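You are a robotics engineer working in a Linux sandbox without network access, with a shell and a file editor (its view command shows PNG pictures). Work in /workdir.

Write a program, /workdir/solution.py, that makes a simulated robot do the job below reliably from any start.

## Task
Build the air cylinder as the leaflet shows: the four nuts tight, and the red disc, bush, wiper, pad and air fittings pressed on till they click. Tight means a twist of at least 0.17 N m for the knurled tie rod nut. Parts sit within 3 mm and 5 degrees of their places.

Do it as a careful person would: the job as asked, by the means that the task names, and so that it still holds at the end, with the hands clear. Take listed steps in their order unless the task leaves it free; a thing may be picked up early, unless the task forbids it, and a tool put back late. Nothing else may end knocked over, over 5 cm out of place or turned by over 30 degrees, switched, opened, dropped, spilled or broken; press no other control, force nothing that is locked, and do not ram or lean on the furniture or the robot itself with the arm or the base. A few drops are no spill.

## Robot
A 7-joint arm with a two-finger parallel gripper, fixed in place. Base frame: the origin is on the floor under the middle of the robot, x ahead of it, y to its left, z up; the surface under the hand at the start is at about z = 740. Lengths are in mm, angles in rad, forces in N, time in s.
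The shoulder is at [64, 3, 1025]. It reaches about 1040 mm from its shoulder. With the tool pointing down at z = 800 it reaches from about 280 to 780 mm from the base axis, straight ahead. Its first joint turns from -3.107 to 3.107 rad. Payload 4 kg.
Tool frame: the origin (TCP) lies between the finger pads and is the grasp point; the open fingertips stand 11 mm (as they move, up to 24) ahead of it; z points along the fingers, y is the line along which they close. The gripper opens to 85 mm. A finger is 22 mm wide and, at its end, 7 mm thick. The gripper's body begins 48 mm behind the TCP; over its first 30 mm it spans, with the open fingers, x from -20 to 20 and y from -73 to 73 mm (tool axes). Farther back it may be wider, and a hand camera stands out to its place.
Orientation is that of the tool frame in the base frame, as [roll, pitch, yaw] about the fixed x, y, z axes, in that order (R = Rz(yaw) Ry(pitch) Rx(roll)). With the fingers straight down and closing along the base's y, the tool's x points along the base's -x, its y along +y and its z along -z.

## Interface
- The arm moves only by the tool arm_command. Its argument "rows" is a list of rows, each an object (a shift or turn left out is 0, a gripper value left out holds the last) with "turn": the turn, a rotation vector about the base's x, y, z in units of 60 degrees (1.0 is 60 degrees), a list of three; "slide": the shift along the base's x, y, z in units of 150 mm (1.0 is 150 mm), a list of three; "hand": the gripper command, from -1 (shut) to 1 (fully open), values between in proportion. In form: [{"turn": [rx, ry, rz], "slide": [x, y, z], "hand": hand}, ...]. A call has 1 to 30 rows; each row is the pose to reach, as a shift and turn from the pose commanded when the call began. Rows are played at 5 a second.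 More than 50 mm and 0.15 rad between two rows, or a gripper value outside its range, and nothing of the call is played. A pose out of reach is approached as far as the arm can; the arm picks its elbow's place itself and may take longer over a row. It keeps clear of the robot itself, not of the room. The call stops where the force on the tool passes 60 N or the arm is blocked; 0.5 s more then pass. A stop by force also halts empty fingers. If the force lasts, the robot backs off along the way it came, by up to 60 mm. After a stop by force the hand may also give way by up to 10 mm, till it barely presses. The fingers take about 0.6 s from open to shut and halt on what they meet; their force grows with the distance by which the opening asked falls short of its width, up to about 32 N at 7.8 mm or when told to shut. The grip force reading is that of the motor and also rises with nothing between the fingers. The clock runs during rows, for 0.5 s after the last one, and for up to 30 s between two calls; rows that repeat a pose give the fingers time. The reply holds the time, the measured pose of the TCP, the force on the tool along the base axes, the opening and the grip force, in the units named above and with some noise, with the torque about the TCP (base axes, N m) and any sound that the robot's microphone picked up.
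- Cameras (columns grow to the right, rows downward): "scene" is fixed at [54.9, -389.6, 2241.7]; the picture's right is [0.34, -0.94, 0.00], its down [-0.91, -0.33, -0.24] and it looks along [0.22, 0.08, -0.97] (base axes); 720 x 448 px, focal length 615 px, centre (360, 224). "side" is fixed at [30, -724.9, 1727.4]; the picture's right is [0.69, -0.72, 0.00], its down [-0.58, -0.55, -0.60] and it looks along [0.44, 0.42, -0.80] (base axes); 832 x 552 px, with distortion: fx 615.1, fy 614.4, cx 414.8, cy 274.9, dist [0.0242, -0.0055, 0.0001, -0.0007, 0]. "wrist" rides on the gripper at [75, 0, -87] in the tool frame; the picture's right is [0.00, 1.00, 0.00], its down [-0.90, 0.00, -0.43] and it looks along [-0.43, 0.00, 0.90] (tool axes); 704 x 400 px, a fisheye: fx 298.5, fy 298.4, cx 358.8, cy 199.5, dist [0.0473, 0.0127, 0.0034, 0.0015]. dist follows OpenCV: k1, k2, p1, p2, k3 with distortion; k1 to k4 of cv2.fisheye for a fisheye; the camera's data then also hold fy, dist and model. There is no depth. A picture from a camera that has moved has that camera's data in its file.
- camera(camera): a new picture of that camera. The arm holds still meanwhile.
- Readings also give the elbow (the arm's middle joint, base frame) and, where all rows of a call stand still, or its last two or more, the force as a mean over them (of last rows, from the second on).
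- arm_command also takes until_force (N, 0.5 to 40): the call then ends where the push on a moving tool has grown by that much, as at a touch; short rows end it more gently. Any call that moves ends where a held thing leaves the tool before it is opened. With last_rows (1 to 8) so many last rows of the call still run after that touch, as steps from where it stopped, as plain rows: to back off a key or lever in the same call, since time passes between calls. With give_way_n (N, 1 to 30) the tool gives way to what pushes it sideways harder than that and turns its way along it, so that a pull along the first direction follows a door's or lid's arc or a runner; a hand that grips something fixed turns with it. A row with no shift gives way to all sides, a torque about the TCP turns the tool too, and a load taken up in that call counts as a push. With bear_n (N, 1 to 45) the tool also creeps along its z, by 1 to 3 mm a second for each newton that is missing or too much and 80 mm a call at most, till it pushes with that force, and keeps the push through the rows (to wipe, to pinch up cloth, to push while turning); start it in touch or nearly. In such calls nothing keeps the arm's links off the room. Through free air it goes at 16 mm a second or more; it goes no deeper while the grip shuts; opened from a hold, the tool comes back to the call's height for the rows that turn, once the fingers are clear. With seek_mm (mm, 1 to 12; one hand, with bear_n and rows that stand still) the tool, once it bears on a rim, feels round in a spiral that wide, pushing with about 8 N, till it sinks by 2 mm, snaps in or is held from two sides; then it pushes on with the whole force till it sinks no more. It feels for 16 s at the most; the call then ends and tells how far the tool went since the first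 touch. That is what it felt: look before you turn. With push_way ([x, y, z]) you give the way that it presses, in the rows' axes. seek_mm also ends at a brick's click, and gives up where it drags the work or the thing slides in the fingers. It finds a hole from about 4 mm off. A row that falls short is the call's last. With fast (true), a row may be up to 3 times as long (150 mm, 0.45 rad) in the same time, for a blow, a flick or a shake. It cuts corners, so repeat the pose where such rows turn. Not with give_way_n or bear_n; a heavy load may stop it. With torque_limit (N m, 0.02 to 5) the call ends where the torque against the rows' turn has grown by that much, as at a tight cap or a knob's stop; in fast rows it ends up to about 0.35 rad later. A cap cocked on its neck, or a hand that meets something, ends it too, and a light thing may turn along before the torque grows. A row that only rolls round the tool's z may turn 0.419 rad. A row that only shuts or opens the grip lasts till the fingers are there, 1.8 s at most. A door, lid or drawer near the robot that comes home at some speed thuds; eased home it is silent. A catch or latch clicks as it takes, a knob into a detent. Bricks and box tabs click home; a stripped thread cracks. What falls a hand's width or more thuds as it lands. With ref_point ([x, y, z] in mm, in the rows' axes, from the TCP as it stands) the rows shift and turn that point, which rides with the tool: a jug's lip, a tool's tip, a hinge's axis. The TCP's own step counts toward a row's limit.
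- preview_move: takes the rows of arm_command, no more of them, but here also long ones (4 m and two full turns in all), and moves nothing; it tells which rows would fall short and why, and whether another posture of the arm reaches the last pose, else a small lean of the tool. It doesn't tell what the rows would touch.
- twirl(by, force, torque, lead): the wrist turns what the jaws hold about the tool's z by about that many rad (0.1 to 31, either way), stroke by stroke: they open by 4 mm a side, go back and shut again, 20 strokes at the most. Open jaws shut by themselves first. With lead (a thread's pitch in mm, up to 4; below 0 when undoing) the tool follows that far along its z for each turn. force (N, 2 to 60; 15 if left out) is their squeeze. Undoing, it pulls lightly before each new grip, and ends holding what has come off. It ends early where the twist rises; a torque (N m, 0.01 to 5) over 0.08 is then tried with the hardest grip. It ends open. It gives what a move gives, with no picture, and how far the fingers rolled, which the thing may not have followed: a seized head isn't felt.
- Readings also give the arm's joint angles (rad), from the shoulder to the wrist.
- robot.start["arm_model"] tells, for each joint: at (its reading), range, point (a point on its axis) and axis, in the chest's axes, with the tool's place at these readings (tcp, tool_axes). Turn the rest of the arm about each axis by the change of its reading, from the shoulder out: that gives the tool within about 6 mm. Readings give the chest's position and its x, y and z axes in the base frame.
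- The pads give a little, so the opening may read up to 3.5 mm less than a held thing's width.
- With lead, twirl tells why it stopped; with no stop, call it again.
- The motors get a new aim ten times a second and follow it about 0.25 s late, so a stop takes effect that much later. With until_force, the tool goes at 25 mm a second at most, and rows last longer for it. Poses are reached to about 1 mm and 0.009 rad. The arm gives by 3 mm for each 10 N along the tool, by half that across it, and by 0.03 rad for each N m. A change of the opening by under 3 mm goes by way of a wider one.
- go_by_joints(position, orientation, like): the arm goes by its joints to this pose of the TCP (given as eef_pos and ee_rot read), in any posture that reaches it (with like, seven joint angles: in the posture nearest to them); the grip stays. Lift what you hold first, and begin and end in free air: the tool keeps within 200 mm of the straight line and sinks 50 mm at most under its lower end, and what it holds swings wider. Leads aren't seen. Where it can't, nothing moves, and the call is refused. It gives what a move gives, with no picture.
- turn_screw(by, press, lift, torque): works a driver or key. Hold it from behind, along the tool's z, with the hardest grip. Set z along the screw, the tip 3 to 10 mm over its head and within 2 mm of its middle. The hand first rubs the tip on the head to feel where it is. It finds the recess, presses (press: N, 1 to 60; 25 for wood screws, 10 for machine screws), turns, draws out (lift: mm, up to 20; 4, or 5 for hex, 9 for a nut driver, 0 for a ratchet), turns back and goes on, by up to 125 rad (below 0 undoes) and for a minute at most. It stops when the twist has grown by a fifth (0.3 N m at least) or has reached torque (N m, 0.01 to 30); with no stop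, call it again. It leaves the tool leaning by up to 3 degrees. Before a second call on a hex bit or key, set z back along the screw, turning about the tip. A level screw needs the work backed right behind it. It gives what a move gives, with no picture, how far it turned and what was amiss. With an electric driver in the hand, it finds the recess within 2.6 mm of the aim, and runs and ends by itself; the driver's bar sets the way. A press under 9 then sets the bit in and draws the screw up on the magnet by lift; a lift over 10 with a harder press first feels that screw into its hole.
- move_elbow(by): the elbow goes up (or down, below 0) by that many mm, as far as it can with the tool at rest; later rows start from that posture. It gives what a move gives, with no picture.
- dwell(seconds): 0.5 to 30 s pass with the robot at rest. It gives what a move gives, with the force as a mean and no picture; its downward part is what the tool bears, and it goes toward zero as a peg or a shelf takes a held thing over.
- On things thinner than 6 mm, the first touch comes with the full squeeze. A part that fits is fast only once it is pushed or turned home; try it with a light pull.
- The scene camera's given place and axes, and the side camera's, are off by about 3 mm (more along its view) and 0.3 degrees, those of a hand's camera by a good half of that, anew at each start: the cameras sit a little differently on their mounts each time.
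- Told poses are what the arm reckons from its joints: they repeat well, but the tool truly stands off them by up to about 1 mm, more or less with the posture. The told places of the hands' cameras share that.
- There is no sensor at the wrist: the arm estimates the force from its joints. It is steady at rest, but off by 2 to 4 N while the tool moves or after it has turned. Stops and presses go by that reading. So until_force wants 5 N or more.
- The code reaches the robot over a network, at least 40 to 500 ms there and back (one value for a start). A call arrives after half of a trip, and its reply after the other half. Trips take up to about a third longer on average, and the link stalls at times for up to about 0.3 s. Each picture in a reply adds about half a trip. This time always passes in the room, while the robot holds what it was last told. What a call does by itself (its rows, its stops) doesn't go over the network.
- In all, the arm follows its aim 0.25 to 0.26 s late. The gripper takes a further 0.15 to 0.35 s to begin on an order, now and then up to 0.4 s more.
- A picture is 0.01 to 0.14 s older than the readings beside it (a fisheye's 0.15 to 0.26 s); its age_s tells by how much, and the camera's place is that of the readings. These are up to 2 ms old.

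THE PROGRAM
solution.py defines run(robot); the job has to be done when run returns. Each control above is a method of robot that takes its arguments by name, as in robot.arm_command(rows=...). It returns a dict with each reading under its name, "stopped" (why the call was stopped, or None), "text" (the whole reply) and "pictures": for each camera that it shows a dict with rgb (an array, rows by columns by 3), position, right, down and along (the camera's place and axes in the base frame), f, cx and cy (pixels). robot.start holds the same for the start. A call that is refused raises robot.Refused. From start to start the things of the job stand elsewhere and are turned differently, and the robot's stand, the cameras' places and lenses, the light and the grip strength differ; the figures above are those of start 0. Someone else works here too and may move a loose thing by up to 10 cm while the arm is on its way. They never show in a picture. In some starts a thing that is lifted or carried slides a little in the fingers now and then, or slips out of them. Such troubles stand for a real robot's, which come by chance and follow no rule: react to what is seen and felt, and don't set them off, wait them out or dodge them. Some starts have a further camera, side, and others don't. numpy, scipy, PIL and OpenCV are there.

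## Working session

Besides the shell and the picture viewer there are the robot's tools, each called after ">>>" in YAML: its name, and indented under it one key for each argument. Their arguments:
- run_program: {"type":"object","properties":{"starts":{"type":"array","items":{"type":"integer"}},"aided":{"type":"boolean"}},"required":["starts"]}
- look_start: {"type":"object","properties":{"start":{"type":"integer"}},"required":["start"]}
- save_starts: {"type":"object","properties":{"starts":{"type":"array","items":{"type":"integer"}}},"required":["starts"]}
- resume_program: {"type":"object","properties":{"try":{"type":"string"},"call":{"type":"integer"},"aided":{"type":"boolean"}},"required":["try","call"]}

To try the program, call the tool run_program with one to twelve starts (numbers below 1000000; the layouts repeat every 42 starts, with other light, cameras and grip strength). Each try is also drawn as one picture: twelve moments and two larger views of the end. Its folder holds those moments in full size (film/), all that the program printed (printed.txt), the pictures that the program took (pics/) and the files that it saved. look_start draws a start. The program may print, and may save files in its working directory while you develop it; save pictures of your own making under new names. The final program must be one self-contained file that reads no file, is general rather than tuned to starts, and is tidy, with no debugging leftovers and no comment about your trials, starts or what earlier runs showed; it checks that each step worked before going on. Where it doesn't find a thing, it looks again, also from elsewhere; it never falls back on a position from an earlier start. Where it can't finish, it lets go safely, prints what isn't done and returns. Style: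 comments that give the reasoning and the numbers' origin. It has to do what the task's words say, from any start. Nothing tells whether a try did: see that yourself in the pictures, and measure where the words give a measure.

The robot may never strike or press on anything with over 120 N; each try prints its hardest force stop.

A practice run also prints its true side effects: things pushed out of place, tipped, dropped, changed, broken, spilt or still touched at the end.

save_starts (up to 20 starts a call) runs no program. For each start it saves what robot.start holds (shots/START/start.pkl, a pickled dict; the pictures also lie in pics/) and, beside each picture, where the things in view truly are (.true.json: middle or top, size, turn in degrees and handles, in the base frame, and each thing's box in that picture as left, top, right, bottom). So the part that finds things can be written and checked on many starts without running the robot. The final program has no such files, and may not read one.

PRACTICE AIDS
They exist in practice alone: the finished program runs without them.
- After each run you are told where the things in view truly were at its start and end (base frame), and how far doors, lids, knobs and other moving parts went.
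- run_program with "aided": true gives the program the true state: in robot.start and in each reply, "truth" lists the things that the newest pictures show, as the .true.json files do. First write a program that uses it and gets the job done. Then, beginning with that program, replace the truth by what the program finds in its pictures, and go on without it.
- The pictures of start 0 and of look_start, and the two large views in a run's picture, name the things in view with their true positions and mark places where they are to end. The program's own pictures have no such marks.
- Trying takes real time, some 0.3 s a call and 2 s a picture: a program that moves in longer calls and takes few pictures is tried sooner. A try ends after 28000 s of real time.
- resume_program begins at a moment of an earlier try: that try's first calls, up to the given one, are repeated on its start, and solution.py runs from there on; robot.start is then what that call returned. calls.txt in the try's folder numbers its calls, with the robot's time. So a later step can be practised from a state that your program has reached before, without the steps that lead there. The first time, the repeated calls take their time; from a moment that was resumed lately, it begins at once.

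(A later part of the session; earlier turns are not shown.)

>>> run_program:
  starts: [14,16,23,43,45,52,53,60,64,73]
  aided: true

```text
start 14: the program ran to its end; ended at 1354 s after 587 calls; force stops 0; side effects: none; picture: runs/044_start14/film.png
truly, at the start (base frame, mm): barrel seal middle [379.0, 599.0, 748.0], turned -40.0 degrees; piston rod middle [310.0, 345.0, 808.0], turned 139.0 degrees; piston seal middle [342.0, 683.0, 744.0], turned -47.0 degrees; sensor ring middle [293.0, 738.0, 743.0], turned -58.0 degrees; cushion ring middle [246.0, 524.0, 743.0], turned -50.0 degrees; cylinder barrel middle [620.0, 403.0, 772.0], turned 118.0 degrees; cylinder head middle [693.0, 292.0, 758.0], turned -37.0 degrees; retaining disc middle [313.0, 496.0, 752.0], turned -46.0 degrees; knurled tie rod nut middle [221.0, 479.0, 751.0], turned -47.0 degrees; knurled tie rod nut middle [455.0, 155.0, 751.0], turned -22.0 degrees; knurled tie rod nut middle [385.0, 284.0, 751.0], turned 3.0 degrees; knurled tie rod nut middle [815.0, 357.0, 751.0], turned 74.0 degrees; rod bush middle [717.0, 73.0, 752.0], turned 25.0 degrees; rod wiper ring middle [226.0, 640.0, 744.0], turned -77.0 degrees; pressure pad middle [152.0, 507.0, 752.0], turned -166.0 degrees; air fitting middle [530.0, 321.0, 755.0], turned 119.0 degrees
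truly, at the end (base frame, mm): barrel seal middle [467.0, 396.0, 774.0], turned -127.0 degrees; piston rod middle [467.0, 396.0, 835.0], turned 139.0 degrees; piston seal middle [466.0, 396.0, 792.0], turned -9.0 degrees; sensor ring middle [466.0, 396.0, 799.0], turned -32.0 degrees; cushion ring middle [467.0, 396.0, 813.0], turned -53.0 degrees; cylinder barrel middle [466.0, 396.0, 808.0], turned 120.0 degrees; cylinder head middle [477.0, 386.0, 852.0], turned -45.0 degrees; retaining disc middle [467.0, 396.0, 806.0], turned -46.0 degrees; knurled tie rod nut middle [509.0, 396.0, 869.0], turned -77.0 degrees; knurled tie rod nut middle [467.0, 354.0, 869.0], turned -39.0 degrees; knurled tie rod nut middle [467.0, 438.0, 869.0], turned 2.0 degrees; knurled tie rod nut middle [424.0, 396.0, 869.0], turned 5.0 degrees; rod bush middle [466.0, 396.0, 866.0], turned 28.0 degrees; rod wiper ring middle [466.0, 396.0, 882.0], turned -90.0 degrees; pressure pad middle [467.0, 396.0, 903.0], turned -168.0 degrees; air fitting middle [507.0, 355.0, 863.0], turned -78.0 degrees

start 16: the program ran to its end; ended at 1447 s after 668 calls; force stops 0; side effects: none; picture: runs/044_start16/film.png
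truly, at the start (base frame, mm): barrel seal middle [592.0, 47.0, 748.0], turned -91.0 degrees; piston rod middle [586.0, -114.0, 808.0], turned 109.0 degrees; piston seal middle [564.0, 143.0, 752.0], turned -108.0 degrees; sensor ring middle [611.0, 223.0, 743.0], turned -97.0 degrees; cushion ring middle [428.0, 105.0, 743.0], turned -82.0 degrees; cylinder barrel middle [315.0, -306.0, 772.0], turned -108.0 degrees; cylinder head middle [624.0, -471.0, 758.0], turned 110.0 degrees; retaining disc middle [475.0, 35.0, 752.0], turned -90.0 degrees; knurled tie rod nut middle [382.0, -131.0, 751.0], turned 140.0 degrees; knurled tie rod nut middle [350.0, -430.0, 751.0], turned 147.0 degrees; knurled tie rod nut middle [552.0, -303.0, 751.0], turned -60.0 degrees; knurled tie rod nut middle [533.0, -27.0, 751.0], turned -37.0 degrees; rod bush middle [615.0, -372.0, 752.0], turned -4.0 degrees; rod wiper ring middle [419.0, 186.0, 744.0], turned -71.0 degrees; pressure pad middle [493.0, 258.0, 752.0], turned 178.0 degrees; air fitting middle [399.0, -519.0, 755.0], turned -31.0 degrees
truly, at the end (base frame, mm): barrel seal middle [510.0, -150.0, 774.0], turned -45.0 degrees; piston rod middle [510.0, -150.0, 836.0], turned 119.0 degrees; piston seal middle [510.0, -149.0, 792.0], turned -98.0 degrees; sensor ring middle [510.0, -149.0, 799.0], turned -100.0 degrees; cushion ring middle [510.0, -149.0, 813.0], turned -73.0 degrees; cylinder barrel middle [510.0, -149.0, 808.0], turned -107.0 degrees; cylinder head middle [511.0, -164.0, 852.0], turned -90.0 degrees; retaining disc middle [510.0, -150.0, 806.0], turned -88.0 degrees; knurled tie rod nut middle [480.0, -180.0, 869.0], turned 99.0 degrees; knurled tie rod nut middle [480.0, -120.0, 869.0], turned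 146.0 degrees; knurled tie rod nut middle [540.0, -180.0, 869.0], turned -40.0 degrees; knurled tie rod nut middle [540.0, -120.0, 869.0], turned -89.0 degrees; rod bush middle [511.0, -149.0, 866.0], turned 52.0 degrees; rod wiper ring middle [511.0, -149.0, 882.0], turned -73.0 degrees; pressure pad middle [510.0, -149.0, 903.0], turned 177.0 degrees; air fitting middle [510.0, -92.0, 778.0], turned -32.0 degrees

start 23: the program ran to its end; ended at 1412 s after 571 calls; force stops 0; side effects: none; picture: runs/044_start23/film.png
truly, at the start (base frame, mm): barrel seal middle [630.0, 41.0, 742.0], turned -103.0 degrees; piston rod middle [402.0, -276.0, 808.0], turned 46.0 degrees; piston seal middle [587.0, 155.0, 751.0], turned -87.0 degrees; sensor ring middle [663.0, 186.0, 743.0], turned -79.0 degrees; cushion ring middle [467.0, 167.0, 751.0], turned -59.0 degrees; cylinder barrel middle [384.0, -1.0, 772.0], turned -32.0 degrees; cylinder head middle [546.0, -447.0, 758.0], turned 88.0 degrees; retaining disc middle [474.0, 82.0, 752.0], turned -86.0 degrees; knurled tie rod nut middle [531.0, -228.0, 751.0], turned 156.0 degrees; knurled tie rod nut middle [318.0, -188.0, 751.0], turned 149.0 degrees; knurled tie rod nut middle [630.0, -202.0, 751.0], turned 75.0 degrees; knurled tie rod nut middle [599.0, -300.0, 751.0], turned 30.0 degrees; rod bush middle [378.0, -410.0, 752.0], turned 165.0 degrees; rod wiper ring middle [414.0, 251.0, 744.0], turned -101.0 degrees; pressure pad middle [356.0, 112.0, 752.0], turned -161.0 degrees; air fitting middle [628.0, -65.0, 747.0], turned 171.0 degrees
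truly, at the end (base frame, mm): barrel seal middle [510.0, -100.0, 774.0], turned -133.0 degrees; piston rod middle [510.0, -100.0, 835.0], turned 45.0 degrees; piston seal middle [510.0, -100.0, 792.0], turned -92.0 degrees; sensor ring middle [510.0, -100.0, 799.0], turned -71.0 degrees; cushion ring middle [510.0, -100.0, 813.0], turned -106.0 degrees; cylinder barrel middle [510.0, -99.0, 808.0], turned -34.0 degrees; cylinder head middle [510.0, -115.0, 852.0], turned -90.0 degrees; retaining disc middle [510.0, -100.0, 806.0], turned -84.0 degrees; knurled tie rod nut middle [540.0, -70.0, 869.0], turned 117.0 degrees; knurled tie rod nut middle [540.0, -130.0, 869.0], turned 143.0 degrees; knurled tie rod nut middle [480.0, -130.0, 869.0], turned 75.0 degrees; knurled tie rod nut middle [480.0, -70.0, 869.0], turned 24.0 degrees; rod bush middle [510.0, -100.0, 866.0], turned -180.0 degrees; rod wiper ring middle [510.0, -100.0, 882.0], turned -103.0 degrees; pressure pad middle [510.0, -100.0, 903.0], turned -162.0 degrees; air fitting middle [389.0, 220.0, 755.0], turned -179.0 degrees
Stopped: the robot refused a move: it found no way there; nothing moved.
Not done: fit air fitting (1).

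start 43: the program ran to its end; ended at 1314 s after 588 calls; force stops 0; side effects: none; picture: runs/044_start43/film.png
truly, at the start (base frame, mm): barrel seal middle [378.0, 499.0, 750.0], turned -45.0 degrees; piston rod middle [704.0, -43.0, 808.0], turned 175.0 degrees; piston seal middle [376.0, 615.0, 744.0], turned -65.0 degrees; sensor ring middle [326.0, 689.0, 743.0], turned -69.0 degrees; cushion ring middle [282.0, 514.0, 743.0], turned -23.0 degrees; cylinder barrel middle [640.0, 327.0, 772.0], turned -171.0 degrees; cylinder head middle [746.0, 165.0, 758.0], turned 39.0 degrees; retaining disc middle [311.0, 431.0, 752.0], turned -45.0 degrees; knurled tie rod nut middle [553.0, 411.0, 751.0], turned -64.0 degrees; knurled tie rod nut middle [495.0, 51.0, 751.0], turned 133.0 degrees; knurled tie rod nut middle [432.0, 160.0, 751.0], turned -141.0 degrees; knurled tie rod nut middle [461.0, 474.0, 751.0], turned 90.0 degrees; rod bush middle [371.0, 250.0, 752.0], turned 81.0 degrees; rod wiper ring middle [242.0, 633.0, 752.0], turned -67.0 degrees; pressure pad middle [45.0, 526.0, 752.0], turned 71.0 degrees; air fitting middle [527.0, 111.0, 755.0], turned -59.0 degrees
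truly, at the end (base frame, mm): barrel seal middle [466.0, 326.0, 774.0], turned -45.0 degrees; piston rod middle [467.0, 326.0, 835.0], turned 106.0 degrees; piston seal middle [466.0, 326.0, 792.0], turned -137.0 degrees; sensor ring middle [466.0, 326.0, 799.0], turned -123.0 degrees; cushion ring middle [467.0, 326.0, 813.0], turned -119.0 degrees; cylinder barrel middle [467.0, 325.0, 808.0], turned -169.0 degrees; cylinder head middle [477.0, 315.0, 852.0], turned -45.0 degrees; retaining disc middle [467.0, 326.0, 806.0], turned -58.0 degrees; knurled tie rod nut middle [467.0, 368.0, 869.0], turned -102.0 degrees; knurled tie rod nut middle [509.0, 325.0, 869.0], turned 117.0 degrees; knurled tie rod nut middle [467.0, 283.0, 869.0], turned -166.0 degrees; knurled tie rod nut middle [424.0, 325.0, 869.0], turned 78.0 degrees; rod bush middle [466.0, 326.0, 866.0], turned 95.0 degrees; rod wiper ring middle [466.0, 326.0, 882.0], turned -65.0 degrees; pressure pad middle [467.0, 326.0, 903.0], turned 72.0 degrees; air fitting middle [426.0, 366.0, 778.0], turned -57.0 degrees

start 45: the program ran to its end; ended at 1337 s after 631 calls; force stops 0; side effects: none; picture: runs/044_start45/film.png
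truly, at the start (base frame, mm): barrel seal middle [577.0, -49.0, 742.0], turned -92.0 degrees; piston rod middle [295.0, -81.0, 808.0], turned 48.0 degrees; piston seal middle [503.0, 145.0, 751.0], turned -62.0 degrees; sensor ring middle [612.0, 215.0, 743.0], turned -70.0 degrees; cushion ring middle [411.0, 129.0, 750.0], turned -82.0 degrees; cylinder barrel middle [524.0, -341.0, 772.0], turned -91.0 degrees; cylinder head middle [595.0, -465.0, 758.0], turned 103.0 degrees; retaining disc middle [422.0, 39.0, 752.0], turned -93.0 degrees; knurled tie rod nut middle [312.0, 87.0, 751.0], turned -2.0 degrees; knurled tie rod nut middle [432.0, -34.0, 751.0], turned -49.0 degrees; knurled tie rod nut middle [276.0, -376.0, 751.0], turned 75.0 degrees; knurled tie rod nut middle [271.0, -453.0, 751.0], turned 62.0 degrees; rod bush middle [358.0, -238.0, 752.0], turned -129.0 degrees; rod wiper ring middle [435.0, 195.0, 752.0], turned -99.0 degrees; pressure pad middle [353.0, 218.0, 752.0], turned 115.0 degrees; air fitting middle [347.0, -328.0, 755.0], turned 91.0 degrees
truly, at the end (base frame, mm): barrel seal middle [460.0, -149.0, 774.0], turned -93.0 degrees; piston rod middle [460.0, -150.0, 835.0], turned 48.0 degrees; piston seal middle [460.0, -150.0, 792.0], turned -39.0 degrees; sensor ring middle [460.0, -149.0, 799.0], turned -76.0 degrees; cushion ring middle [460.0, -149.0, 813.0], turned -39.0 degrees; cylinder barrel middle [460.0, -149.0, 808.0], turned -62.0 degrees; cylinder head middle [460.0, -165.0, 852.0], turned -91.0 degrees; retaining disc middle [460.0, -150.0, 806.0], turned -95.0 degrees; knurled tie rod nut middle [430.0, -180.0, 869.0], turned -59.0 degrees; knurled tie rod nut middle [490.0, -120.0, 869.0], turned -118.0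 degrees; knurled tie rod nut middle [490.0, -180.0, 869.0], turned 77.0 degrees; knurled tie rod nut middle [430.0, -120.0, 869.0], turned 21.0 degrees; rod bush middle [460.0, -150.0, 866.0], turned -112.0 degrees; rod wiper ring middle [460.0, -150.0, 882.0], turned -101.0 degrees; pressure pad middle [460.0, -150.0, 903.0], turned 116.0 degrees; air fitting middle [460.0, -92.0, 778.0], turned 91.0 degrees

start 52: the program ran to its end; ended at 1386 s after 617 calls; force stops 0; side effects: none; picture: runs/044_start52/film.png
truly, at the start (base frame, mm): barrel seal middle [552.0, 16.0, 747.0], turned -89.0 degrees; piston rod middle [590.0, -396.0, 756.0], turned 51.0 degrees; piston seal middle [617.0, 139.0, 744.0], turned -124.0 degrees; sensor ring middle [698.0, 139.0, 743.0], turned -110.0 degrees; cushion ring middle [488.0, 130.0, 750.0], turned -93.0 degrees; cylinder barrel middle [605.0, -320.0, 772.0], turned -73.0 degrees; cylinder head middle [336.0, -531.0, 758.0], turned -6.0 degrees; retaining disc middle [477.0, 37.0, 752.0], turned -93.0 degrees; knurled tie rod nut middle [402.0, -78.0, 751.0], turned -106.0 degrees; knurled tie rod nut middle [615.0, -230.0, 751.0], turned -71.0 degrees; knurled tie rod nut middle [605.0, -63.0, 751.0], turned -64.0 degrees; knurled tie rod nut middle [375.0, 31.0, 751.0], turned 98.0 degrees; rod bush middle [379.0, -225.0, 752.0], turned -145.0 degrees; rod wiper ring middle [408.0, 140.0, 744.0], turned -87.0 degrees; pressure pad middle [341.0, 101.0, 752.0], turned 25.0 degrees; air fitting middle [605.0, -520.0, 755.0], turned 89.0 degrees
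truly, at the end (base frame, mm): barrel seal middle [510.0, -150.0, 774.0], turned -99.0 degrees; piston rod middle [510.0, -150.0, 835.0], turned 79.0 degrees; piston seal middle [510.0, -150.0, 792.0], turned -99.0 degrees; sensor ring middle [510.0, -149.0, 799.0], turned -105.0 degrees; cushion ring middle [510.0, -150.0, 813.0], turned -96.0 degrees; cylinder barrel middle [510.0, -149.0, 808.0], turned -74.0 degrees; cylinder head middle [510.0, -164.0, 852.0], turned -91.0 degrees; retaining disc middle [510.0, -150.0, 806.0], turned -95.0 degrees; knurled tie rod nut middle [480.0, -180.0, 869.0], turned -136.0 degrees; knurled tie rod nut middle [540.0, -180.0, 869.0], turned -66.0 degrees; knurled tie rod nut middle [540.0, -120.0, 869.0], turned -101.0 degrees; knurled tie rod nut middle [480.0, -120.0, 869.0], turned 91.0 degrees; rod bush middle [510.0, -149.0, 866.0], turned -104.0 degrees; rod wiper ring middle [510.0, -149.0, 882.0], turned -86.0 degrees; pressure pad middle [510.0, -150.0, 903.0], turned -7.0 degrees; air fitting middle [509.0, -207.0, 863.0], turned 88.0 degrees

start 53: the program ran to its end; ended at 1371 s after 611 calls; force stops 0; side effects: none; picture: runs/044_start53/film.png
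truly, at the start (base frame, mm): barrel seal middle [474.0, -321.0, 747.0], turned -105.0 degrees; piston rod middle [190.0, -333.0, 756.0], turned -2.0 degrees; piston seal middle [563.0, -272.0, 750.0], turned -138.0 degrees; sensor ring middle [670.0, -249.0, 743.0], turned -157.0 degrees; cushion ring middle [440.0, -162.0, 743.0], turned -147.0 degrees; cylinder barrel middle [16.0, -499.0, 772.0], turned 110.0 degrees; cylinder head middle [164.0, -704.0, 758.0], turned -48.0 degrees; retaining disc middle [428.0, -241.0, 752.0], turned -139.0 degrees; knurled tie rod nut middle [223.0, -292.0, 751.0], turned 39.0 degrees; knurled tie rod nut middle [175.0, -264.0, 751.0], turned 94.0 degrees; knurled tie rod nut middle [206.0, -579.0, 751.0], turned -22.0 degrees; knurled tie rod nut middle [56.0, -718.0, 751.0], turned 7.0 degrees; rod bush middle [443.0, -415.0, 752.0], turned -124.0 degrees; rod wiper ring middle [523.0, -199.0, 744.0], turned -114.0 degrees; pressure pad middle [474.0, -76.0, 752.0], turned 17.0 degrees; air fitting middle [275.0, -454.0, 765.0], turned 137.0 degrees
truly, at the end (base frame, mm): barrel seal middle [325.0, -396.0, 774.0], turned -85.0 degrees; piston rod middle [325.0, -396.0, 835.0], turned -151.0 degrees; piston seal middle [325.0, -396.0, 792.0], turned -173.0 degrees; sensor ring middle [326.0, -396.0, 799.0], turned -153.0 degrees; cushion ring middle [326.0, -396.0, 813.0], turned -101.0 degrees; cylinder barrel middle [326.0, -396.0, 808.0], turned 109.0 degrees; cylinder head middle [314.0, -406.0, 852.0], turned -136.0 degrees; retaining disc middle [325.0, -396.0, 806.0], turned -148.0 degrees; knurled tie rod nut middle [325.0, -354.0, 869.0], turned 32.0 degrees; knurled tie rod nut middle [368.0, -396.0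, 869.0], turned 40.0 degrees; knurled tie rod nut middle [283.0, -396.0, 869.0], turned -42.0 degrees; knurled tie rod nut middle [325.0, -438.0, 869.0], turned 9.0 degrees; rod bush middle [325.0, -396.0, 866.0], turned -109.0 degrees; rod wiper ring middle [325.0, -396.0, 882.0], turned 153.0 degrees; pressure pad middle [325.0, -396.0, 903.0], turned 16.0 degrees; air fitting middle [284.0, -436.0, 863.0], turned -43.0 degrees

start 60: the program ran to its end; ended at 1443 s after 619 calls; force stops 0; side effects: none; picture: runs/044_start60/film.png
truly, at the start (base frame, mm): barrel seal middle [550.0, 108.0, 746.0], turned -86.0 degrees; piston rod middle [316.0, -271.0, 808.0], turned -60.0 degrees; piston seal middle [574.0, 205.0, 752.0], turned -93.0 degrees; sensor ring middle [648.0, 235.0, 743.0], turned -116.0 degrees; cushion ring middle [462.0, 218.0, 750.0], turned -96.0 degrees; cylinder barrel middle [590.0, -297.0, 772.0], turned -85.0 degrees; cylinder head middle [342.0, -403.0, 758.0], turned 180.0 degrees; retaining disc middle [471.0, 138.0, 752.0], turned -89.0 degrees; knurled tie rod nut middle [394.0, 89.0, 751.0], turned 112.0 degrees; knurled tie rod nut middle [616.0, -23.0, 751.0], turned 36.0 degrees; knurled tie rod nut middle [301.0, -68.0, 751.0], turned 31.0 degrees; knurled tie rod nut middle [611.0, 25.0, 751.0], turned 94.0 degrees; rod bush middle [383.0, -126.0, 752.0], turned -141.0 degrees; rod wiper ring middle [409.0, 306.0, 744.0], turned -67.0 degrees; pressure pad middle [386.0, 220.0, 752.0], turned 35.0 degrees; air fitting middle [346.0, -53.0, 755.0], turned -41.0 degrees
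truly, at the end (base frame, mm): barrel seal middle [510.0, -50.0, 774.0], turned -125.0 degrees; piston rod middle [510.0, -50.0, 835.0], turned 29.0 degrees; piston seal middle [510.0, -50.0, 792.0], turned -12.0 degrees; sensor ring middle [510.0, -50.0, 799.0], turned -114.0 degrees; cushion ring middle [510.0, -50.0, 813.0], turned -104.0 degrees; cylinder barrel middle [510.0, -50.0, 808.0], turned -84.0 degrees; cylinder head middle [510.0, -65.0, 852.0], turned -90.0 degrees; retaining disc middle [510.0, -50.0, 806.0], turned -89.0 degrees; knurled tie rod nut middle [480.0, -20.0, 869.0], turned 103.0 degrees; knurled tie rod nut middle [540.0, -20.0, 869.0], turned 28.0 degrees; knurled tie rod nut middle [540.0, -80.0, 869.0], turned 17.0 degrees; knurled tie rod nut middle [480.0, -80.0, 869.0], turned 103.0 degrees; rod bush middle [510.0, -50.0, 866.0], turned -127.0 degrees; rod wiper ring middle [510.0, -50.0, 882.0], turned -70.0 degrees; pressure pad middle [510.0, -50.0, 903.0], turned 34.0 degrees; air fitting middle [510.0, -108.0, 863.0], turned -40.0 degrees

start 64: the program ran to its end; ended at 1247 s after 581 calls; force stops 0; side effects: none; picture: runs/044_start64/film.png
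truly, at the start (base frame, mm): barrel seal middle [594.0, 104.0, 746.0], turned -91.0 degrees; piston rod middle [371.0, -54.0, 808.0], turned 90.0 degrees; piston seal middle [665.0, 145.0, 744.0], turned -87.0 degrees; sensor ring middle [570.0, 305.0, 751.0], turned -90.0 degrees; cushion ring middle [397.0, 163.0, 743.0], turned -103.0 degrees; cylinder barrel middle [552.0, -211.0, 772.0], turned -19.0 degrees; cylinder head middle [622.0, -397.0, 758.0], turned 171.0 degrees; retaining disc middle [470.0, 130.0, 752.0], turned -93.0 degrees; knurled tie rod nut middle [675.0, -3.0, 751.0], turned 165.0 degrees; knurled tie rod nut middle [315.0, -329.0, 751.0], turned -80.0 degrees; knurled tie rod nut middle [347.0, 122.0, 751.0], turned 80.0 degrees; knurled tie rod nut middle [415.0, -150.0, 751.0], turned 90.0 degrees; rod bush middle [667.0, -104.0, 752.0], turned 139.0 degrees; rod wiper ring middle [403.0, 281.0, 744.0], turned -113.0 degrees; pressure pad middle [335.0, 190.0, 752.0], turned 178.0 degrees; air fitting middle [317.0, -239.0, 755.0], turned -15.0 degrees
truly, at the end (base frame, mm): barrel seal middle [510.0, -50.0, 774.0], turned -154.0 degrees; piston rod middle [510.0, -50.0, 835.0], turned 90.0 degrees; piston seal middle [510.0, -50.0, 792.0], turned -92.0 degrees; sensor ring middle [510.0, -50.0, 799.0], turned -91.0 degrees; cushion ring middle [510.0, -50.0, 813.0], turned -146.0 degrees; cylinder barrel middle [510.0, -50.0, 808.0], turned -19.0 degrees; cylinder head middle [510.0, -65.0, 852.0], turned -90.0 degrees; retaining disc middle [510.0, -50.0, 806.0], turned -93.0 degrees; knurled tie rod nut middle [480.0, -80.0, 869.0], turned 109.0 degrees; knurled tie rod nut middle [480.0, -20.0, 869.0], turned -93.0 degrees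; knurled tie rod nut middle [540.0, -80.0, 869.0], turned 63.0 degrees; knurled tie rod nut middle [540.0, -20.0, 869.0], turned 40.0 degrees; rod bush middle [510.0, -50.0, 866.0], turned 154.0 degrees; rod wiper ring middle [510.0, -50.0, 882.0], turned -111.0 degrees; pressure pad middle [510.0, -50.0, 903.0], turned 178.0 degrees; air fitting middle [509.0, -108.0, 863.0], turned -14.0 degrees

start 73: the program ran to its end; ended at 0 s after 1 calls; force stops 0; side effects: none; picture: runs/044_start73/film.png
truly, at the start (base frame, mm): barrel seal middle [375.0, 574.0, 750.0], turned -42.0 degrees; piston rod middle [333.0, 280.0, 808.0], turned 49.0 degrees; piston seal middle [446.0, 614.0, 744.0], turned -24.0 degrees; sensor ring middle [365.0, 730.0, 743.0], turned -40.0 degrees; cushion ring middle [191.0, 546.0, 743.0], turned -64.0 degrees; cylinder barrel middle [672.0, 281.0, 772.0], turned 156.0 degrees; cylinder head middle [789.0, 148.0, 758.0], turned -92.0 degrees; retaining disc middle [311.0, 502.0, 752.0], turned -45.0 degrees; knurled tie rod nut middle [527.0, 497.0, 751.0], turned -12.0 degrees; knurled tie rod nut middle [206.0, 452.0, 751.0], turned -107.0 degrees; knurled tie rod nut middle [258.0, 354.0, 751.0], turned -112.0 degrees; knurled tie rod nut middle [412.0, 311.0, 751.0], turned 151.0 degrees; rod bush middle [328.0, 376.0, 752.0], turned 12.0 degrees; rod wiper ring middle [128.0, 515.0, 744.0], turned -42.0 degrees; pressure pad middle [460.0, 145.0, 752.0], turned -171.0 degrees; air fitting middle [576.0, 316.0, 755.0], turned 21.0 degrees
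truly, at the end (base frame, mm): barrel seal middle [375.0, 574.0, 750.0], turned -42.0 degrees; piston rod middle [333.0, 280.0, 808.0], turned 49.0 degrees; piston seal middle [446.0, 614.0, 744.0], turned -24.0 degrees; sensor ring middle [365.0, 730.0, 743.0], turned -40.0 degrees; cushion ring middle [191.0, 546.0, 743.0], turned -64.0 degrees; cylinder barrel middle [672.0, 281.0, 772.0], turned 156.0 degrees; cylinder head middle [789.0, 148.0, 758.0], turned -92.0 degrees; retaining disc middle [311.0, 502.0, 752.0], turned -45.0 degrees; knurled tie rod nut middle [527.0, 497.0, 751.0], turned -12.0 degrees; knurled tie rod nut middle [206.0, 452.0, 751.0], turned -107.0 degrees; knurled tie rod nut middle [258.0, 354.0, 751.0], turned -112.0 degrees; knurled tie rod nut middle [412.0, 311.0, 751.0], turned 151.0 degrees; rod bush middle [328.0, 376.0, 752.0], turned 12.0 degrees; rod wiper ring middle [128.0, 515.0, 744.0], turned -42.0 degrees; pressure pad middle [460.0, 145.0, 752.0], turned -171.0 degrees; air fitting middle [576.0, 316.0, 755.0], turned 21.0 degrees
Stopped: the robot refused a move: it found no way there; nothing moved.
Not done: fit barrel seal (1), fit piston rod (1), fit piston seal (1), fit sensor ring (1), fit retaining disc (1), fit cushion ring (1), fit cylinder barrel (1), fit cylinder head (1), fit tie rod nut (4), tighten tie rod nut (4), retighten tie rod nut (4), fit rod bush (1), fit rod wiper ring (1), fit pressure pad (1), fit air fitting (2).
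```

```bash
cd /workdir/dev; ./sm 044 330; grep -h YAWS ../runs/044*/log.txt | paste - - - - | sed 's/YAWS //g; s/\.0//g'| cut -c1-200;  F=1 ./lf 044_start23 'JOB 24' 'XXX' | grep -v 'recheck\|TRUTH' | head -32 | cut -c1-150; grep -c go_by_joints ../runs/04[034]*/log.txt | sed 's/.*runs.//; s/.log.txt//' | tr '\n' ' '
```

```text
044_start14 snaps 6 tight 4 21:5pecks
044_start16 snaps 6 tight 4 0:hold2 0:2seen 2:5seen 3:2seen 10:[(stopped in row 9: the held thing left the tool)] 10:3seen 20:[(stopped in row 13: the held thing left the tool)] 20:[(stopped in row 1: the held thing left the tool)] 20:2seen
044_start23 snaps 5 tight 4 0:2seen 9:[the tie rod nut has moved] 24:[(out of reach)] 24:[the robot refused a move: it found no way there; nothing moved] 24:[the robot refused a move: it found no way there; nothing moved] 24:[the robot refused a move: it found no way there; nothing moved] 24:[the robot refused a move: it found no way there; nothing moved] 
044_start43 snaps 6 tight 4 2:5seen 4:5pecks
044_start45 snaps 6 tight 4 6:[(stopped in row 1: the held thing left the tool)] 11:[(stopped in row 1: the held thing left the tool)] 23:5pecks
044_start52 snaps 6 tight 4 0:2seen 1:[(stopped in row 8: the held thing left the tool)] 1:hold1 2:2seen 23:thud 23:[(stopped in row 11: the held thing left the tool)] 23:5pecks 23:2seen 24:hold1
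044_start53 snaps 6 tight 4 0:2seen 1:hold1 2:5seen
044_start60 snaps 6 tight 4 0:[the barrel seal is not where it was] 0:2seen 1:hold1 2:5seen 5:5pecks
044_start64 snaps 6 tight 4 7:[the cylinder head has turned in the fingers]
044_start73 snaps 0 tight 0 
tightened [2, -9, -69, 13]	retightened [2, -36, -77, 6]	third [1, -39, -77, 5]	end [2, -39, -77, 5]
tightened [-89, 110, -40, 149]	retightened [-89, 100, -40, 146]	third [-89, 99, -41, 146]	end [-89, 99, -40, 146]
tightened [117, 94, 148, 30]	retightened [117, 77, 143, 25]	third [117, 75, 143, 24]	tightened [-102, -130, 136, 99]
retightened [-102, -161, 118, 79]	third [-102, -166, 117, 78]	end [-102, -166, 117, 78]	tightened [-118, -34, 82, 36]
retightened [-118, -56, 77, 22]	third [-118, -59, 77, 21]	end [-118, -59, 77, 21]	tightened [-101, -112, -60, 101]
retightened [-101, -133, -65, 91]	third [-101, -136, -66, 91]	end [-101, -136, -66, 91]	tightened [40, -10, 24, 46]
retightened [40, -38, 9, 32]	third [40, -42, 9, 32]	end [40, -42, 9, 32]	tightened [28, 132, 27, 123]
retightened [28, 107, 18, 104]	third [28, 103, 17, 103]	end [28, 103, 17, 103]	tightened [41, 141, 85, -78]
retightened [40, 113, 64, -93]	third [40, 109, 63, -93]	end [40, 109, 63, -93]	
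JOB 24 fit air fitting after call 514 real 1167
 #515 8 [641.7, -90.0, 828.5] y1.46 l0.00 -0.45 F [-0.5, 2.0, 0.3] o 26.0 0.1 t 1298.8 
 find air fitting 1.05/0.72@628,-65,7,90 0.61/0.46@619,-64,14,179 0.42/0.29@652,-68,7,90
 #517 18 [632.9, -66.4, 864.9] y-0.15 l0.00 -0.00 F [0.6, 3.1, 0.0] o 26.0 0.0 t 1306.4 
 #519 15 until=10 [632.6, -65.0, 794.3] y-0.13 l-0.00 0.00 F [-0.5, -0.7, 0.0] o 26.0 0.2 t 1311.3 
 #521 6 until=6 [632.3, -65.6, 766.5] y-0.12 l-0.00 -0.00 F [2.0, 0.6, -0.8] o 26.0 0.1 t 1314.7 
 #522 2 [632.3, -65.5, 766.5] y-0.12 l-0.00 -0.00 F [1.9, 0.2, -0.7] o 16.8 30.2 t 1316.3 
HELD air fitting [-18.53 -0. 18.63] pitch -1.571
 #523 3 [632.5, -66.4, 796.9] y-0.12 l-0.00 -0.00 F [0.5, 0.0, -0.2] o 16.8 30.7 t 1317.8 
 #524 16 [529.2, 24.6, 801.9] y1.57 l-0.00 0.00 F [0.6, -1.4, -0.7] o 16.8 31.2 t 1323.6 
 #525 9 until=6 [530.0, 25.0, 766.4] y1.57 l-0.00 0.00 F [-0.3, -1.4, 1.9] o 16.8 30.9 t 1326.4 stopped in row 9: FORCE 
 #526 2 [530.1, 25.0, 766.4] y1.57 l-0.00 0.00 F [0.4, -1.0, 1.3] o 24.5 0.1 t 1328.2 
 #527 3 [530.4, 24.9, 793.4] y1.57 l-0.00 0.00 F [1.3, -1.5, 0.0] o 24.5 0.0 t 1329.7 
 #528 6 [535.1, 8.7, 853.3] y1.66 l0.00 -0.45 F [-0.4, 0.2, 0.8] o 26.5 0.0 t 1332.1 
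 find air fitting 1.04/0.65@530,20,7,89 0.83/0.64@529,11,14,179 0.57/0.36@530,29,14,0
 #530 30 [528.4, 116.3, 820.5] y-1.43 l-0.01 -0.98 F [2.0, -0.8, 0.7] o 26.5 0.0 t 1342.1 
 #531 3 [528.3, 120.3, 817.5] y-1.55 l-0.01 -1.00 F [2.5, -1.0, 0.5] o 26.5 0.1 t 1343.6 
 #533 14 until=10 [531.2, 61.7, 779.9] y-1.60 l0.00 -1.00 F [-0.6, -0.6, -0.3] o 26.5 0.1 t 1348.3 
 #535 6 until=6 [530.8, 39.1, 764.4] y-1.62 l0.01 -1.00 F [0.7, 0.6, 0.6] o 26.5 0.2 t 1351.6 
 #536 2 [530.7, 39.5, 764.6] y-1.62 l0.01 -1.00 F [0.5, 0.5, 0.9] o 14.0 30.2 t 1353.4 
HELD air fitting [ 3.94 0. 36.85] pitch 0.576
 #537 4 [531.5, 64.6, 781.0] y-1.62 l0.01 -0.99 F [0.3, -0.7, 0.0] o 14.0 30.5 t 1355.1 
 #538 30 [514.8, 12.5, 817.0] y0.95 l0.00 0.27 F [-0.9, 1.4, -0.7] o 14.0 30.4 t 1365.5 
 #539 8 [511.7, 9.8, 816.8] y1.10 l-0.00 0.34 F [-1.8, 0.9, -1.2] o 14.0 30.4 t 1367.2 ['out of reach, approached as far as the arm can: row 3 (row 3:
SETBACK the arm did not get through (out of reach)
 #540 2 [511.8, 9.9, 816.9] y1.10 l-0.00 0.34 F [-1.7, 1.5, -1.3] o 14.0 30.5 t 1368.4 
 #541 16 [500.1, 9.9, 1030.5] y0.03 l0.00 0.01 F [-1.1, 2.3, -0.3] o 14.0 31.0 t 1373.1 
SETBACK the robot refused a move: it found no way there; nothing moved
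 #542 2 [500.1, 10.0, 1030.2] y0.03 l-0.00 0.01 F [-1.1, 2.2, -0.4] o 14.0 30.8 t 1374.7 
 #543 3 [500.0, 10.0, 1030.2] y0.02 l-0.00 -0.00 F [-1.3, 2.8, -0.1] o 14.0 31.3 t 1376.2 
SETBACK the robot refused a move: it found no way there; nothing moved
 #544 2 [500.0, 10.0, 1030.2] y0.02 l-0.00 -0.00 F [-1.2, 2.5, -0.5] o 14.0 31.0 t 1377.9 
040_start11:7 040_start15:5 040_start16:1 040_start19:5 040_start20:6 040_start21:5 040_start24:6 040_start25:5 040_start26:5 040_start8:5 043_start0:8 043_start11:7 043_start14:8 043_start16:5 043_start23:5 043_start27:5 043_start28:5 043_start29:7 043_start30:6 043_start4:6 044_start14:6 044_start16:6 044_start23:5 044_start43:6 044_start45:6 044_start52:6 044_start53:6 044_start60:7 044_start64:5 044_start73:0 
```

>>> save_starts:
  starts: [73,42,44,46,47,48,49,50,51,54,55,56,57,58,59,61,62,63,65,66]

```text
shots/73: start.pkl, pics/000_scene.true.json, pics/000_wrist.true.json, pics/000_side.true.json
shots/42: start.pkl, pics/000_scene.true.json, pics/000_wrist.true.json, pics/000_side.true.json
shots/44: start.pkl, pics/000_scene.true.json, pics/000_wrist.true.json, pics/000_side.true.json
shots/46: start.pkl, pics/000_scene.true.json, pics/000_wrist.true.json, pics/000_side.true.json
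shots/47: start.pkl, pics/000_scene.true.json, pics/000_wrist.true.json, pics/000_side.true.json
shots/48: start.pkl, pics/000_scene.true.json, pics/000_wrist.true.json, pics/000_side.true.json
shots/49: start.pkl, pics/000_scene.true.json, pics/000_wrist.true.json, pics/000_side.true.json
shots/50: start.pkl, pics/000_scene.true.json, pics/000_wrist.true.json, pics/000_side.true.json
shots/51: start.pkl, pics/000_scene.true.json, pics/000_wrist.true.json, pics/000_side.true.json
shots/54: start.pkl, pics/000_scene.true.json, pics/000_wrist.true.json, pics/000_side.true.json
shots/55: start.pkl, pics/000_scene.true.json, pics/000_wrist.true.json, pics/000_side.true.json
shots/56: start.pkl, pics/000_scene.true.json, pics/000_wrist.true.json, pics/000_side.true.json
shots/57: start.pkl, pics/000_scene.true.json, pics/000_wrist.true.json, pics/000_side.true.json
shots/58: start.pkl, pics/000_scene.true.json, pics/000_wrist.true.json, pics/000_side.true.json
shots/59: start.pkl, pics/000_scene.true.json, pics/000_wrist.true.json, pics/000_side.true.json
shots/61: start.pkl, pics/000_scene.true.json, pics/000_wrist.true.json, pics/000_side.true.json
shots/62: start.pkl, pics/000_scene.true.json, pics/000_wrist.true.json, pics/000_side.true.json
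shots/63: start.pkl, pics/000_scene.true.json, pics/000_wrist.true.json, pics/000_side.true.json
shots/65: start.pkl, pics/000_scene.true.json, pics/000_wrist.true.json, pics/000_side.true.json
shots/66: start.pkl, pics/000_scene.true.json, pics/000_wrist.true.json, pics/000_side.true.json
```

```bash
cd /workdir/dev; cat src/30_arm.py; ls
```

```text
# ---------------------------------------------------------------------------------------------
# The arm
# ---------------------------------------------------------------------------------------------

class Setback(Exception):
    """A step did not go as meant; the caller may put things right and try again."""


class Defeat(Exception):
    """The job can't be finished."""


class Arm:
    """Moves by poses. `tool` is the measured pose. Rows count from the commanded one, which the
    robot doesn't tell; it is kept here as `aim`, and learnt anew after every stop."""

    def __init__(self, robot):
        self.robot = robot
        self.opening_asked = 85.0
        self.snaps = self.pops = 0  # how often a part was heard to click home, and to spring off
        self._take(robot.start)
        self._forget_aim()
        model = robot.start["arm_model"]
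        points = np.array(model["point"]) + robot.start["chest position"]
        self.shoulder = at_height(points[0], points[1][2])
        self.upper = norm(points[3] - points[1])
        self.fore = norm(points[5] - points[3])
        self.hand = norm(np.array(model["tcp"]) - model["point"][5])
        self.limits = np.array(model["range"])

    def _take(self, reply):
        self.tool = Pose(reply["eef_pos"], Rotation.from_euler("xyz", reply["ee_rot"]).as_matrix())
        self.elbow, self.joints = np.array(reply["elbow"], float), reply["joint angles"]
        self.opening = reply["opening"]
        self.stopped = reply["stopped"] or ""

    def _forget_aim(self):
        self.aim, self.agreed = self.tool, 0

    def _learn_aim(self):
        """Free moves end up to 0.6 mm off at random, so their running mean is the aim's error."""
        self.agreed = 1 if norm(self.tool.pos - self.aim.pos) > 1.6 else min(self.agreed + 1, 6)
        self.aim = self.aim.toward(self.tool, 1 / self.agreed)

    def call(self, control, **arguments):
        try:
            reply = getattr(self.robot, control)(**arguments)
        except self.robot.Refused as refusal:
            raise Setback(f"the robot refused a move: {refusal}")
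        if control != "camera":
            self._take(reply)
        heard = reply.get("heard") or ""
        self.snaps += heard.count("snap")
        self.pops += heard.count("pop")
        return reply

    def wrist(self, pose):
        return pose.out(-UP * self.hand)

    def links(self, pose):
        """Points along the middle of the arm's outer part. The arm places its elbow itself, so
        that is taken as anywhere from straight up to nearly level on either side."""
        wrist = self.wrist(pose)
        way, span = unit(wrist - self.shoulder), norm(wrist - self.shoulder)
        along = min(self.upper, (span ** 2 + self.upper ** 2 - self.fore ** 2) / (2 * span))
        up = unit(UP - way * way[2]) * np.sqrt(self.upper ** 2 - along ** 2)
        swings = [rot(way * a) @ up for a in np.linspace(-1.3, 1.3, 9)]
        elbows = self.shoulder + along * way + swings
        return np.r_[np.linspace((self.shoulder + elbows) / 2, elbows, 4),
                     np.linspace(elbows, wrist, 6)]

    def posture(self, pose, margin=0.12):
        """Joint angles with the elbow straight up, or None where the pose is out of reach. So is
        one with the wrist nearly straight, because it may then bend over to its wrong side."""
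        wrist = self.wrist(pose) - self.shoulder
        a, b, d = self.upper, self.fore, norm(wrist)
        if not a - b < d < a + b - 80 * margin:
            return None
        bend = np.arccos((d * d - a * a - b * b) / (2 * a * b))
        lift = angle_between(wrist, UP) - np.arctan2(b * np.sin(bend), a + b * np.cos(bend))
        forearm = rot(UP * heading(wrist)) @ rot([0, lift + bend, 0])
        m = forearm.T @ pose.axes @ np.diag([-1, -1, 1])
        joints = vec(heading(wrist), lift, 0, bend, -np.arctan2(m[1, 2], m[0, 2]),
                     np.arccos(np.clip(m[2, 2], -1, 1)), -np.arctan2(m[2, 1], -m[2, 0]))
        inside = (joints > self.limits[:, 0] + margin) & (joints < self.limits[:, 1] - margin)
        return joints if inside.all() and joints[5] > 0.3 else None

    def bearing(self, pos):
        return heading(pos - self.shoulder)

    def radius(self, pos):
        return norm((pos - self.shoulder)[..., :2])

    def polar(self, bearing, radius, z):
        return at_height(self.shoulder + radius * level(bearing), z)

    def play(self, poses, opening=None, **options):
        """Sends poses as rows, 30 to a call. False if a call was stopped or fell short."""
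        if opening is not None:
            self.opening_asked = float(np.clip(opening, 0, 85))
        for first in range(0, len(poses), 30):
            batch = poses[first:first + 30]
            rows = [{"slide": ((pose.pos - self.aim.pos) / 150).tolist(),
                     "turn": (self.aim.turn_to(pose) / (np.pi / 3)).tolist(),
                     "hand": self.opening_asked / 42.5 - 1} for pose in batch]
            reply = self.call("arm_command", rows=rows, **options)
            self.aim = batch[-1]
            if self.stopped or "out of reach" in reply["text"]:
                self._forget_aim()
                return False
        return True

    def line(self, end, step=45.0, start=None):
        """Poses along a straight line; a row may be 50 mm and 0.15 rad long at most."""
        start = start or self.aim
        count = int(max(norm(end.pos - start.pos) / step, norm(start.turn_to(end)) / 0.14)) + 1
        return [start.toward(end, (k + 1) / count) for k in range(count)]

    def coordinates(self, pose):
        """Bearing, radius, height, yaw and lean. The yaw lies within half a turn of the outward
        direction, as the last joint's range does, so no way between two crosses its end."""
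        yaw, lean = yaw_and_lean(pose.axes)
        outward = self.bearing(self.wrist(pose))
        return vec(self.bearing(pose.pos), self.radius(pose.pos), pose.pos[2],
                   wrap(yaw - outward) + outward, *lean)

    def turning(self, pose):
        """How far the wrist must roll to get to a pose."""
        return abs(self.coordinates(pose)[3] - self.coordinates(self.aim)[3])

    def arc(self, end, start=None):
        """Poses round the robot's axis."""
        a, b = self.coordinates(start or self.aim), self.coordinates(end)
        d = b - a
        length = norm(vec(d[0] * max(a[1], b[1]), d[1], d[2]))
        count = int(max(length / 42, (abs(d[3]) + norm(d[4:])) / 0.135)) + 1
        return [Pose(self.polar(*c[:3]), hand_axes(c[3], c[4:]))
                for c in np.linspace(a, b, count + 1)[1:]]

    def follow(self, poses, opening=None):
        """Plays a way through free air and rests at its end, so that a picture may follow."""
        if not self.play(poses + poses[-1:], opening):
            raise Setback(f"the arm did not get through ({self.stopped or 'out of reach'})")
        self._learn_aim()

    def move(self, pose, step=45.0, opening=None):
        self.follow(self.line(pose, step), opening)

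    def settle(self, pose):
        """The arm ignores errors under 0.6 mm. So a pose is taken anew, a little higher or
        lower each time, until it is hit closely enough sideways."""
        for attempt in range(6):
            if norm((pose.pos - self.tool.pos)[:2]) < 0.35 + 0.03 * attempt:
                break
            self.move(pose.shifted(UP * (2.0, 0.0, 1.5, -0.5)[attempt % 4]))

    def set_opening(self, opening):
        self.play([self.aim] * 2, opening)

    def touch(self, pose, force=6, step=5.0):
        """Moves slowly toward a pose; True if it met something on the way. The force reading is
        off by up to 4 N in motion, so 6 N is the lightest sure touch."""
        met = not self.play(self.line(pose, step), until_force=force)
        if "left the tool" in self.stopped:
            raise Setback("the part slipped out of the fingers")
        return met

    def feel_for_hole(self, axes):
        """Dabs a part that has met a rim down on spots round about; True once it sinks or is
        caught. Rims are chamfered, so the search starts afresh round each spot that is deeper.
        Aimed 3 mm too deep, the arm pushes with 5 N. Sliding would wrench the rod sideways, and
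        some 7 N at its end spring the bush."""
        best, misses = Pose(self.tool.pos, axes), 0
        for count in range(60):
            misses += 1
            spot = best.shifted(0.6 * misses ** 0.5 * level(2.4 * count))  # a sunflower's pattern
            lifted = Pose(at_height(self.tool.pos, spot.pos[2] + 2.5), axes)
            free = self.play([lifted] + [spot.shifted(UP * z) for z in (2.5, 1, -3, -3)])
            deeper = best.pos[2] - self.tool.pos[2]
            if deeper > 1.8 or not free or norm((self.tool.pos - spot.pos)[:2]) > 2:
                return True
            if deeper > 0.25:
                best, misses = Pose(self.tool.pos, axes), 0
        return False

    def straighten(self, pose):
        """Goes to a pose by the joints, so that the arm ends in its usual posture."""
        self.call("go_by_joints", position=pose.pos.tolist(), like=self.posture(pose, 0).tolist(),
                  orientation=Rotation.from_matrix(pose.axes).as_euler("xyz").tolist())
        self._forget_aim()

    def twirl(self, **arguments):
        self.call("twirl", **arguments)
        self._forget_aim()
        self.opening_asked = self.opening


au.py
base0.py
base1.py
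d1.py
d2.py
d3.py
d4.py
d5.py
d6.py
d7.py
d8.py
det.py
devlog.py
dr
e1.py
e10.py
e2.py
e3.py
e4.py
e5.py
e6.py
e7.py
e8.py
e9.py
ed.py
exp.py
f1.py
fin
fp.py
h1.py
h2.py
h3.py
h4.py
h5.py
h6.py
h7.py
h8.py
h9.py
k1.py
k2.py
kin0.py
lc
lf
lg
lk
meas.py
mk
mont.py
off.py
plan.py
r1.py
r2.py
sl
sm
src
src_old1
src_old2
src_old3
t1.py
t2.py
t3.py
t4.py
t5.py
t6.py
t7.py
x1.py
x10.py
x2.py
x3.py
x4.py
x5.py
x6.py
x7.py
x8.py
x9.py
```

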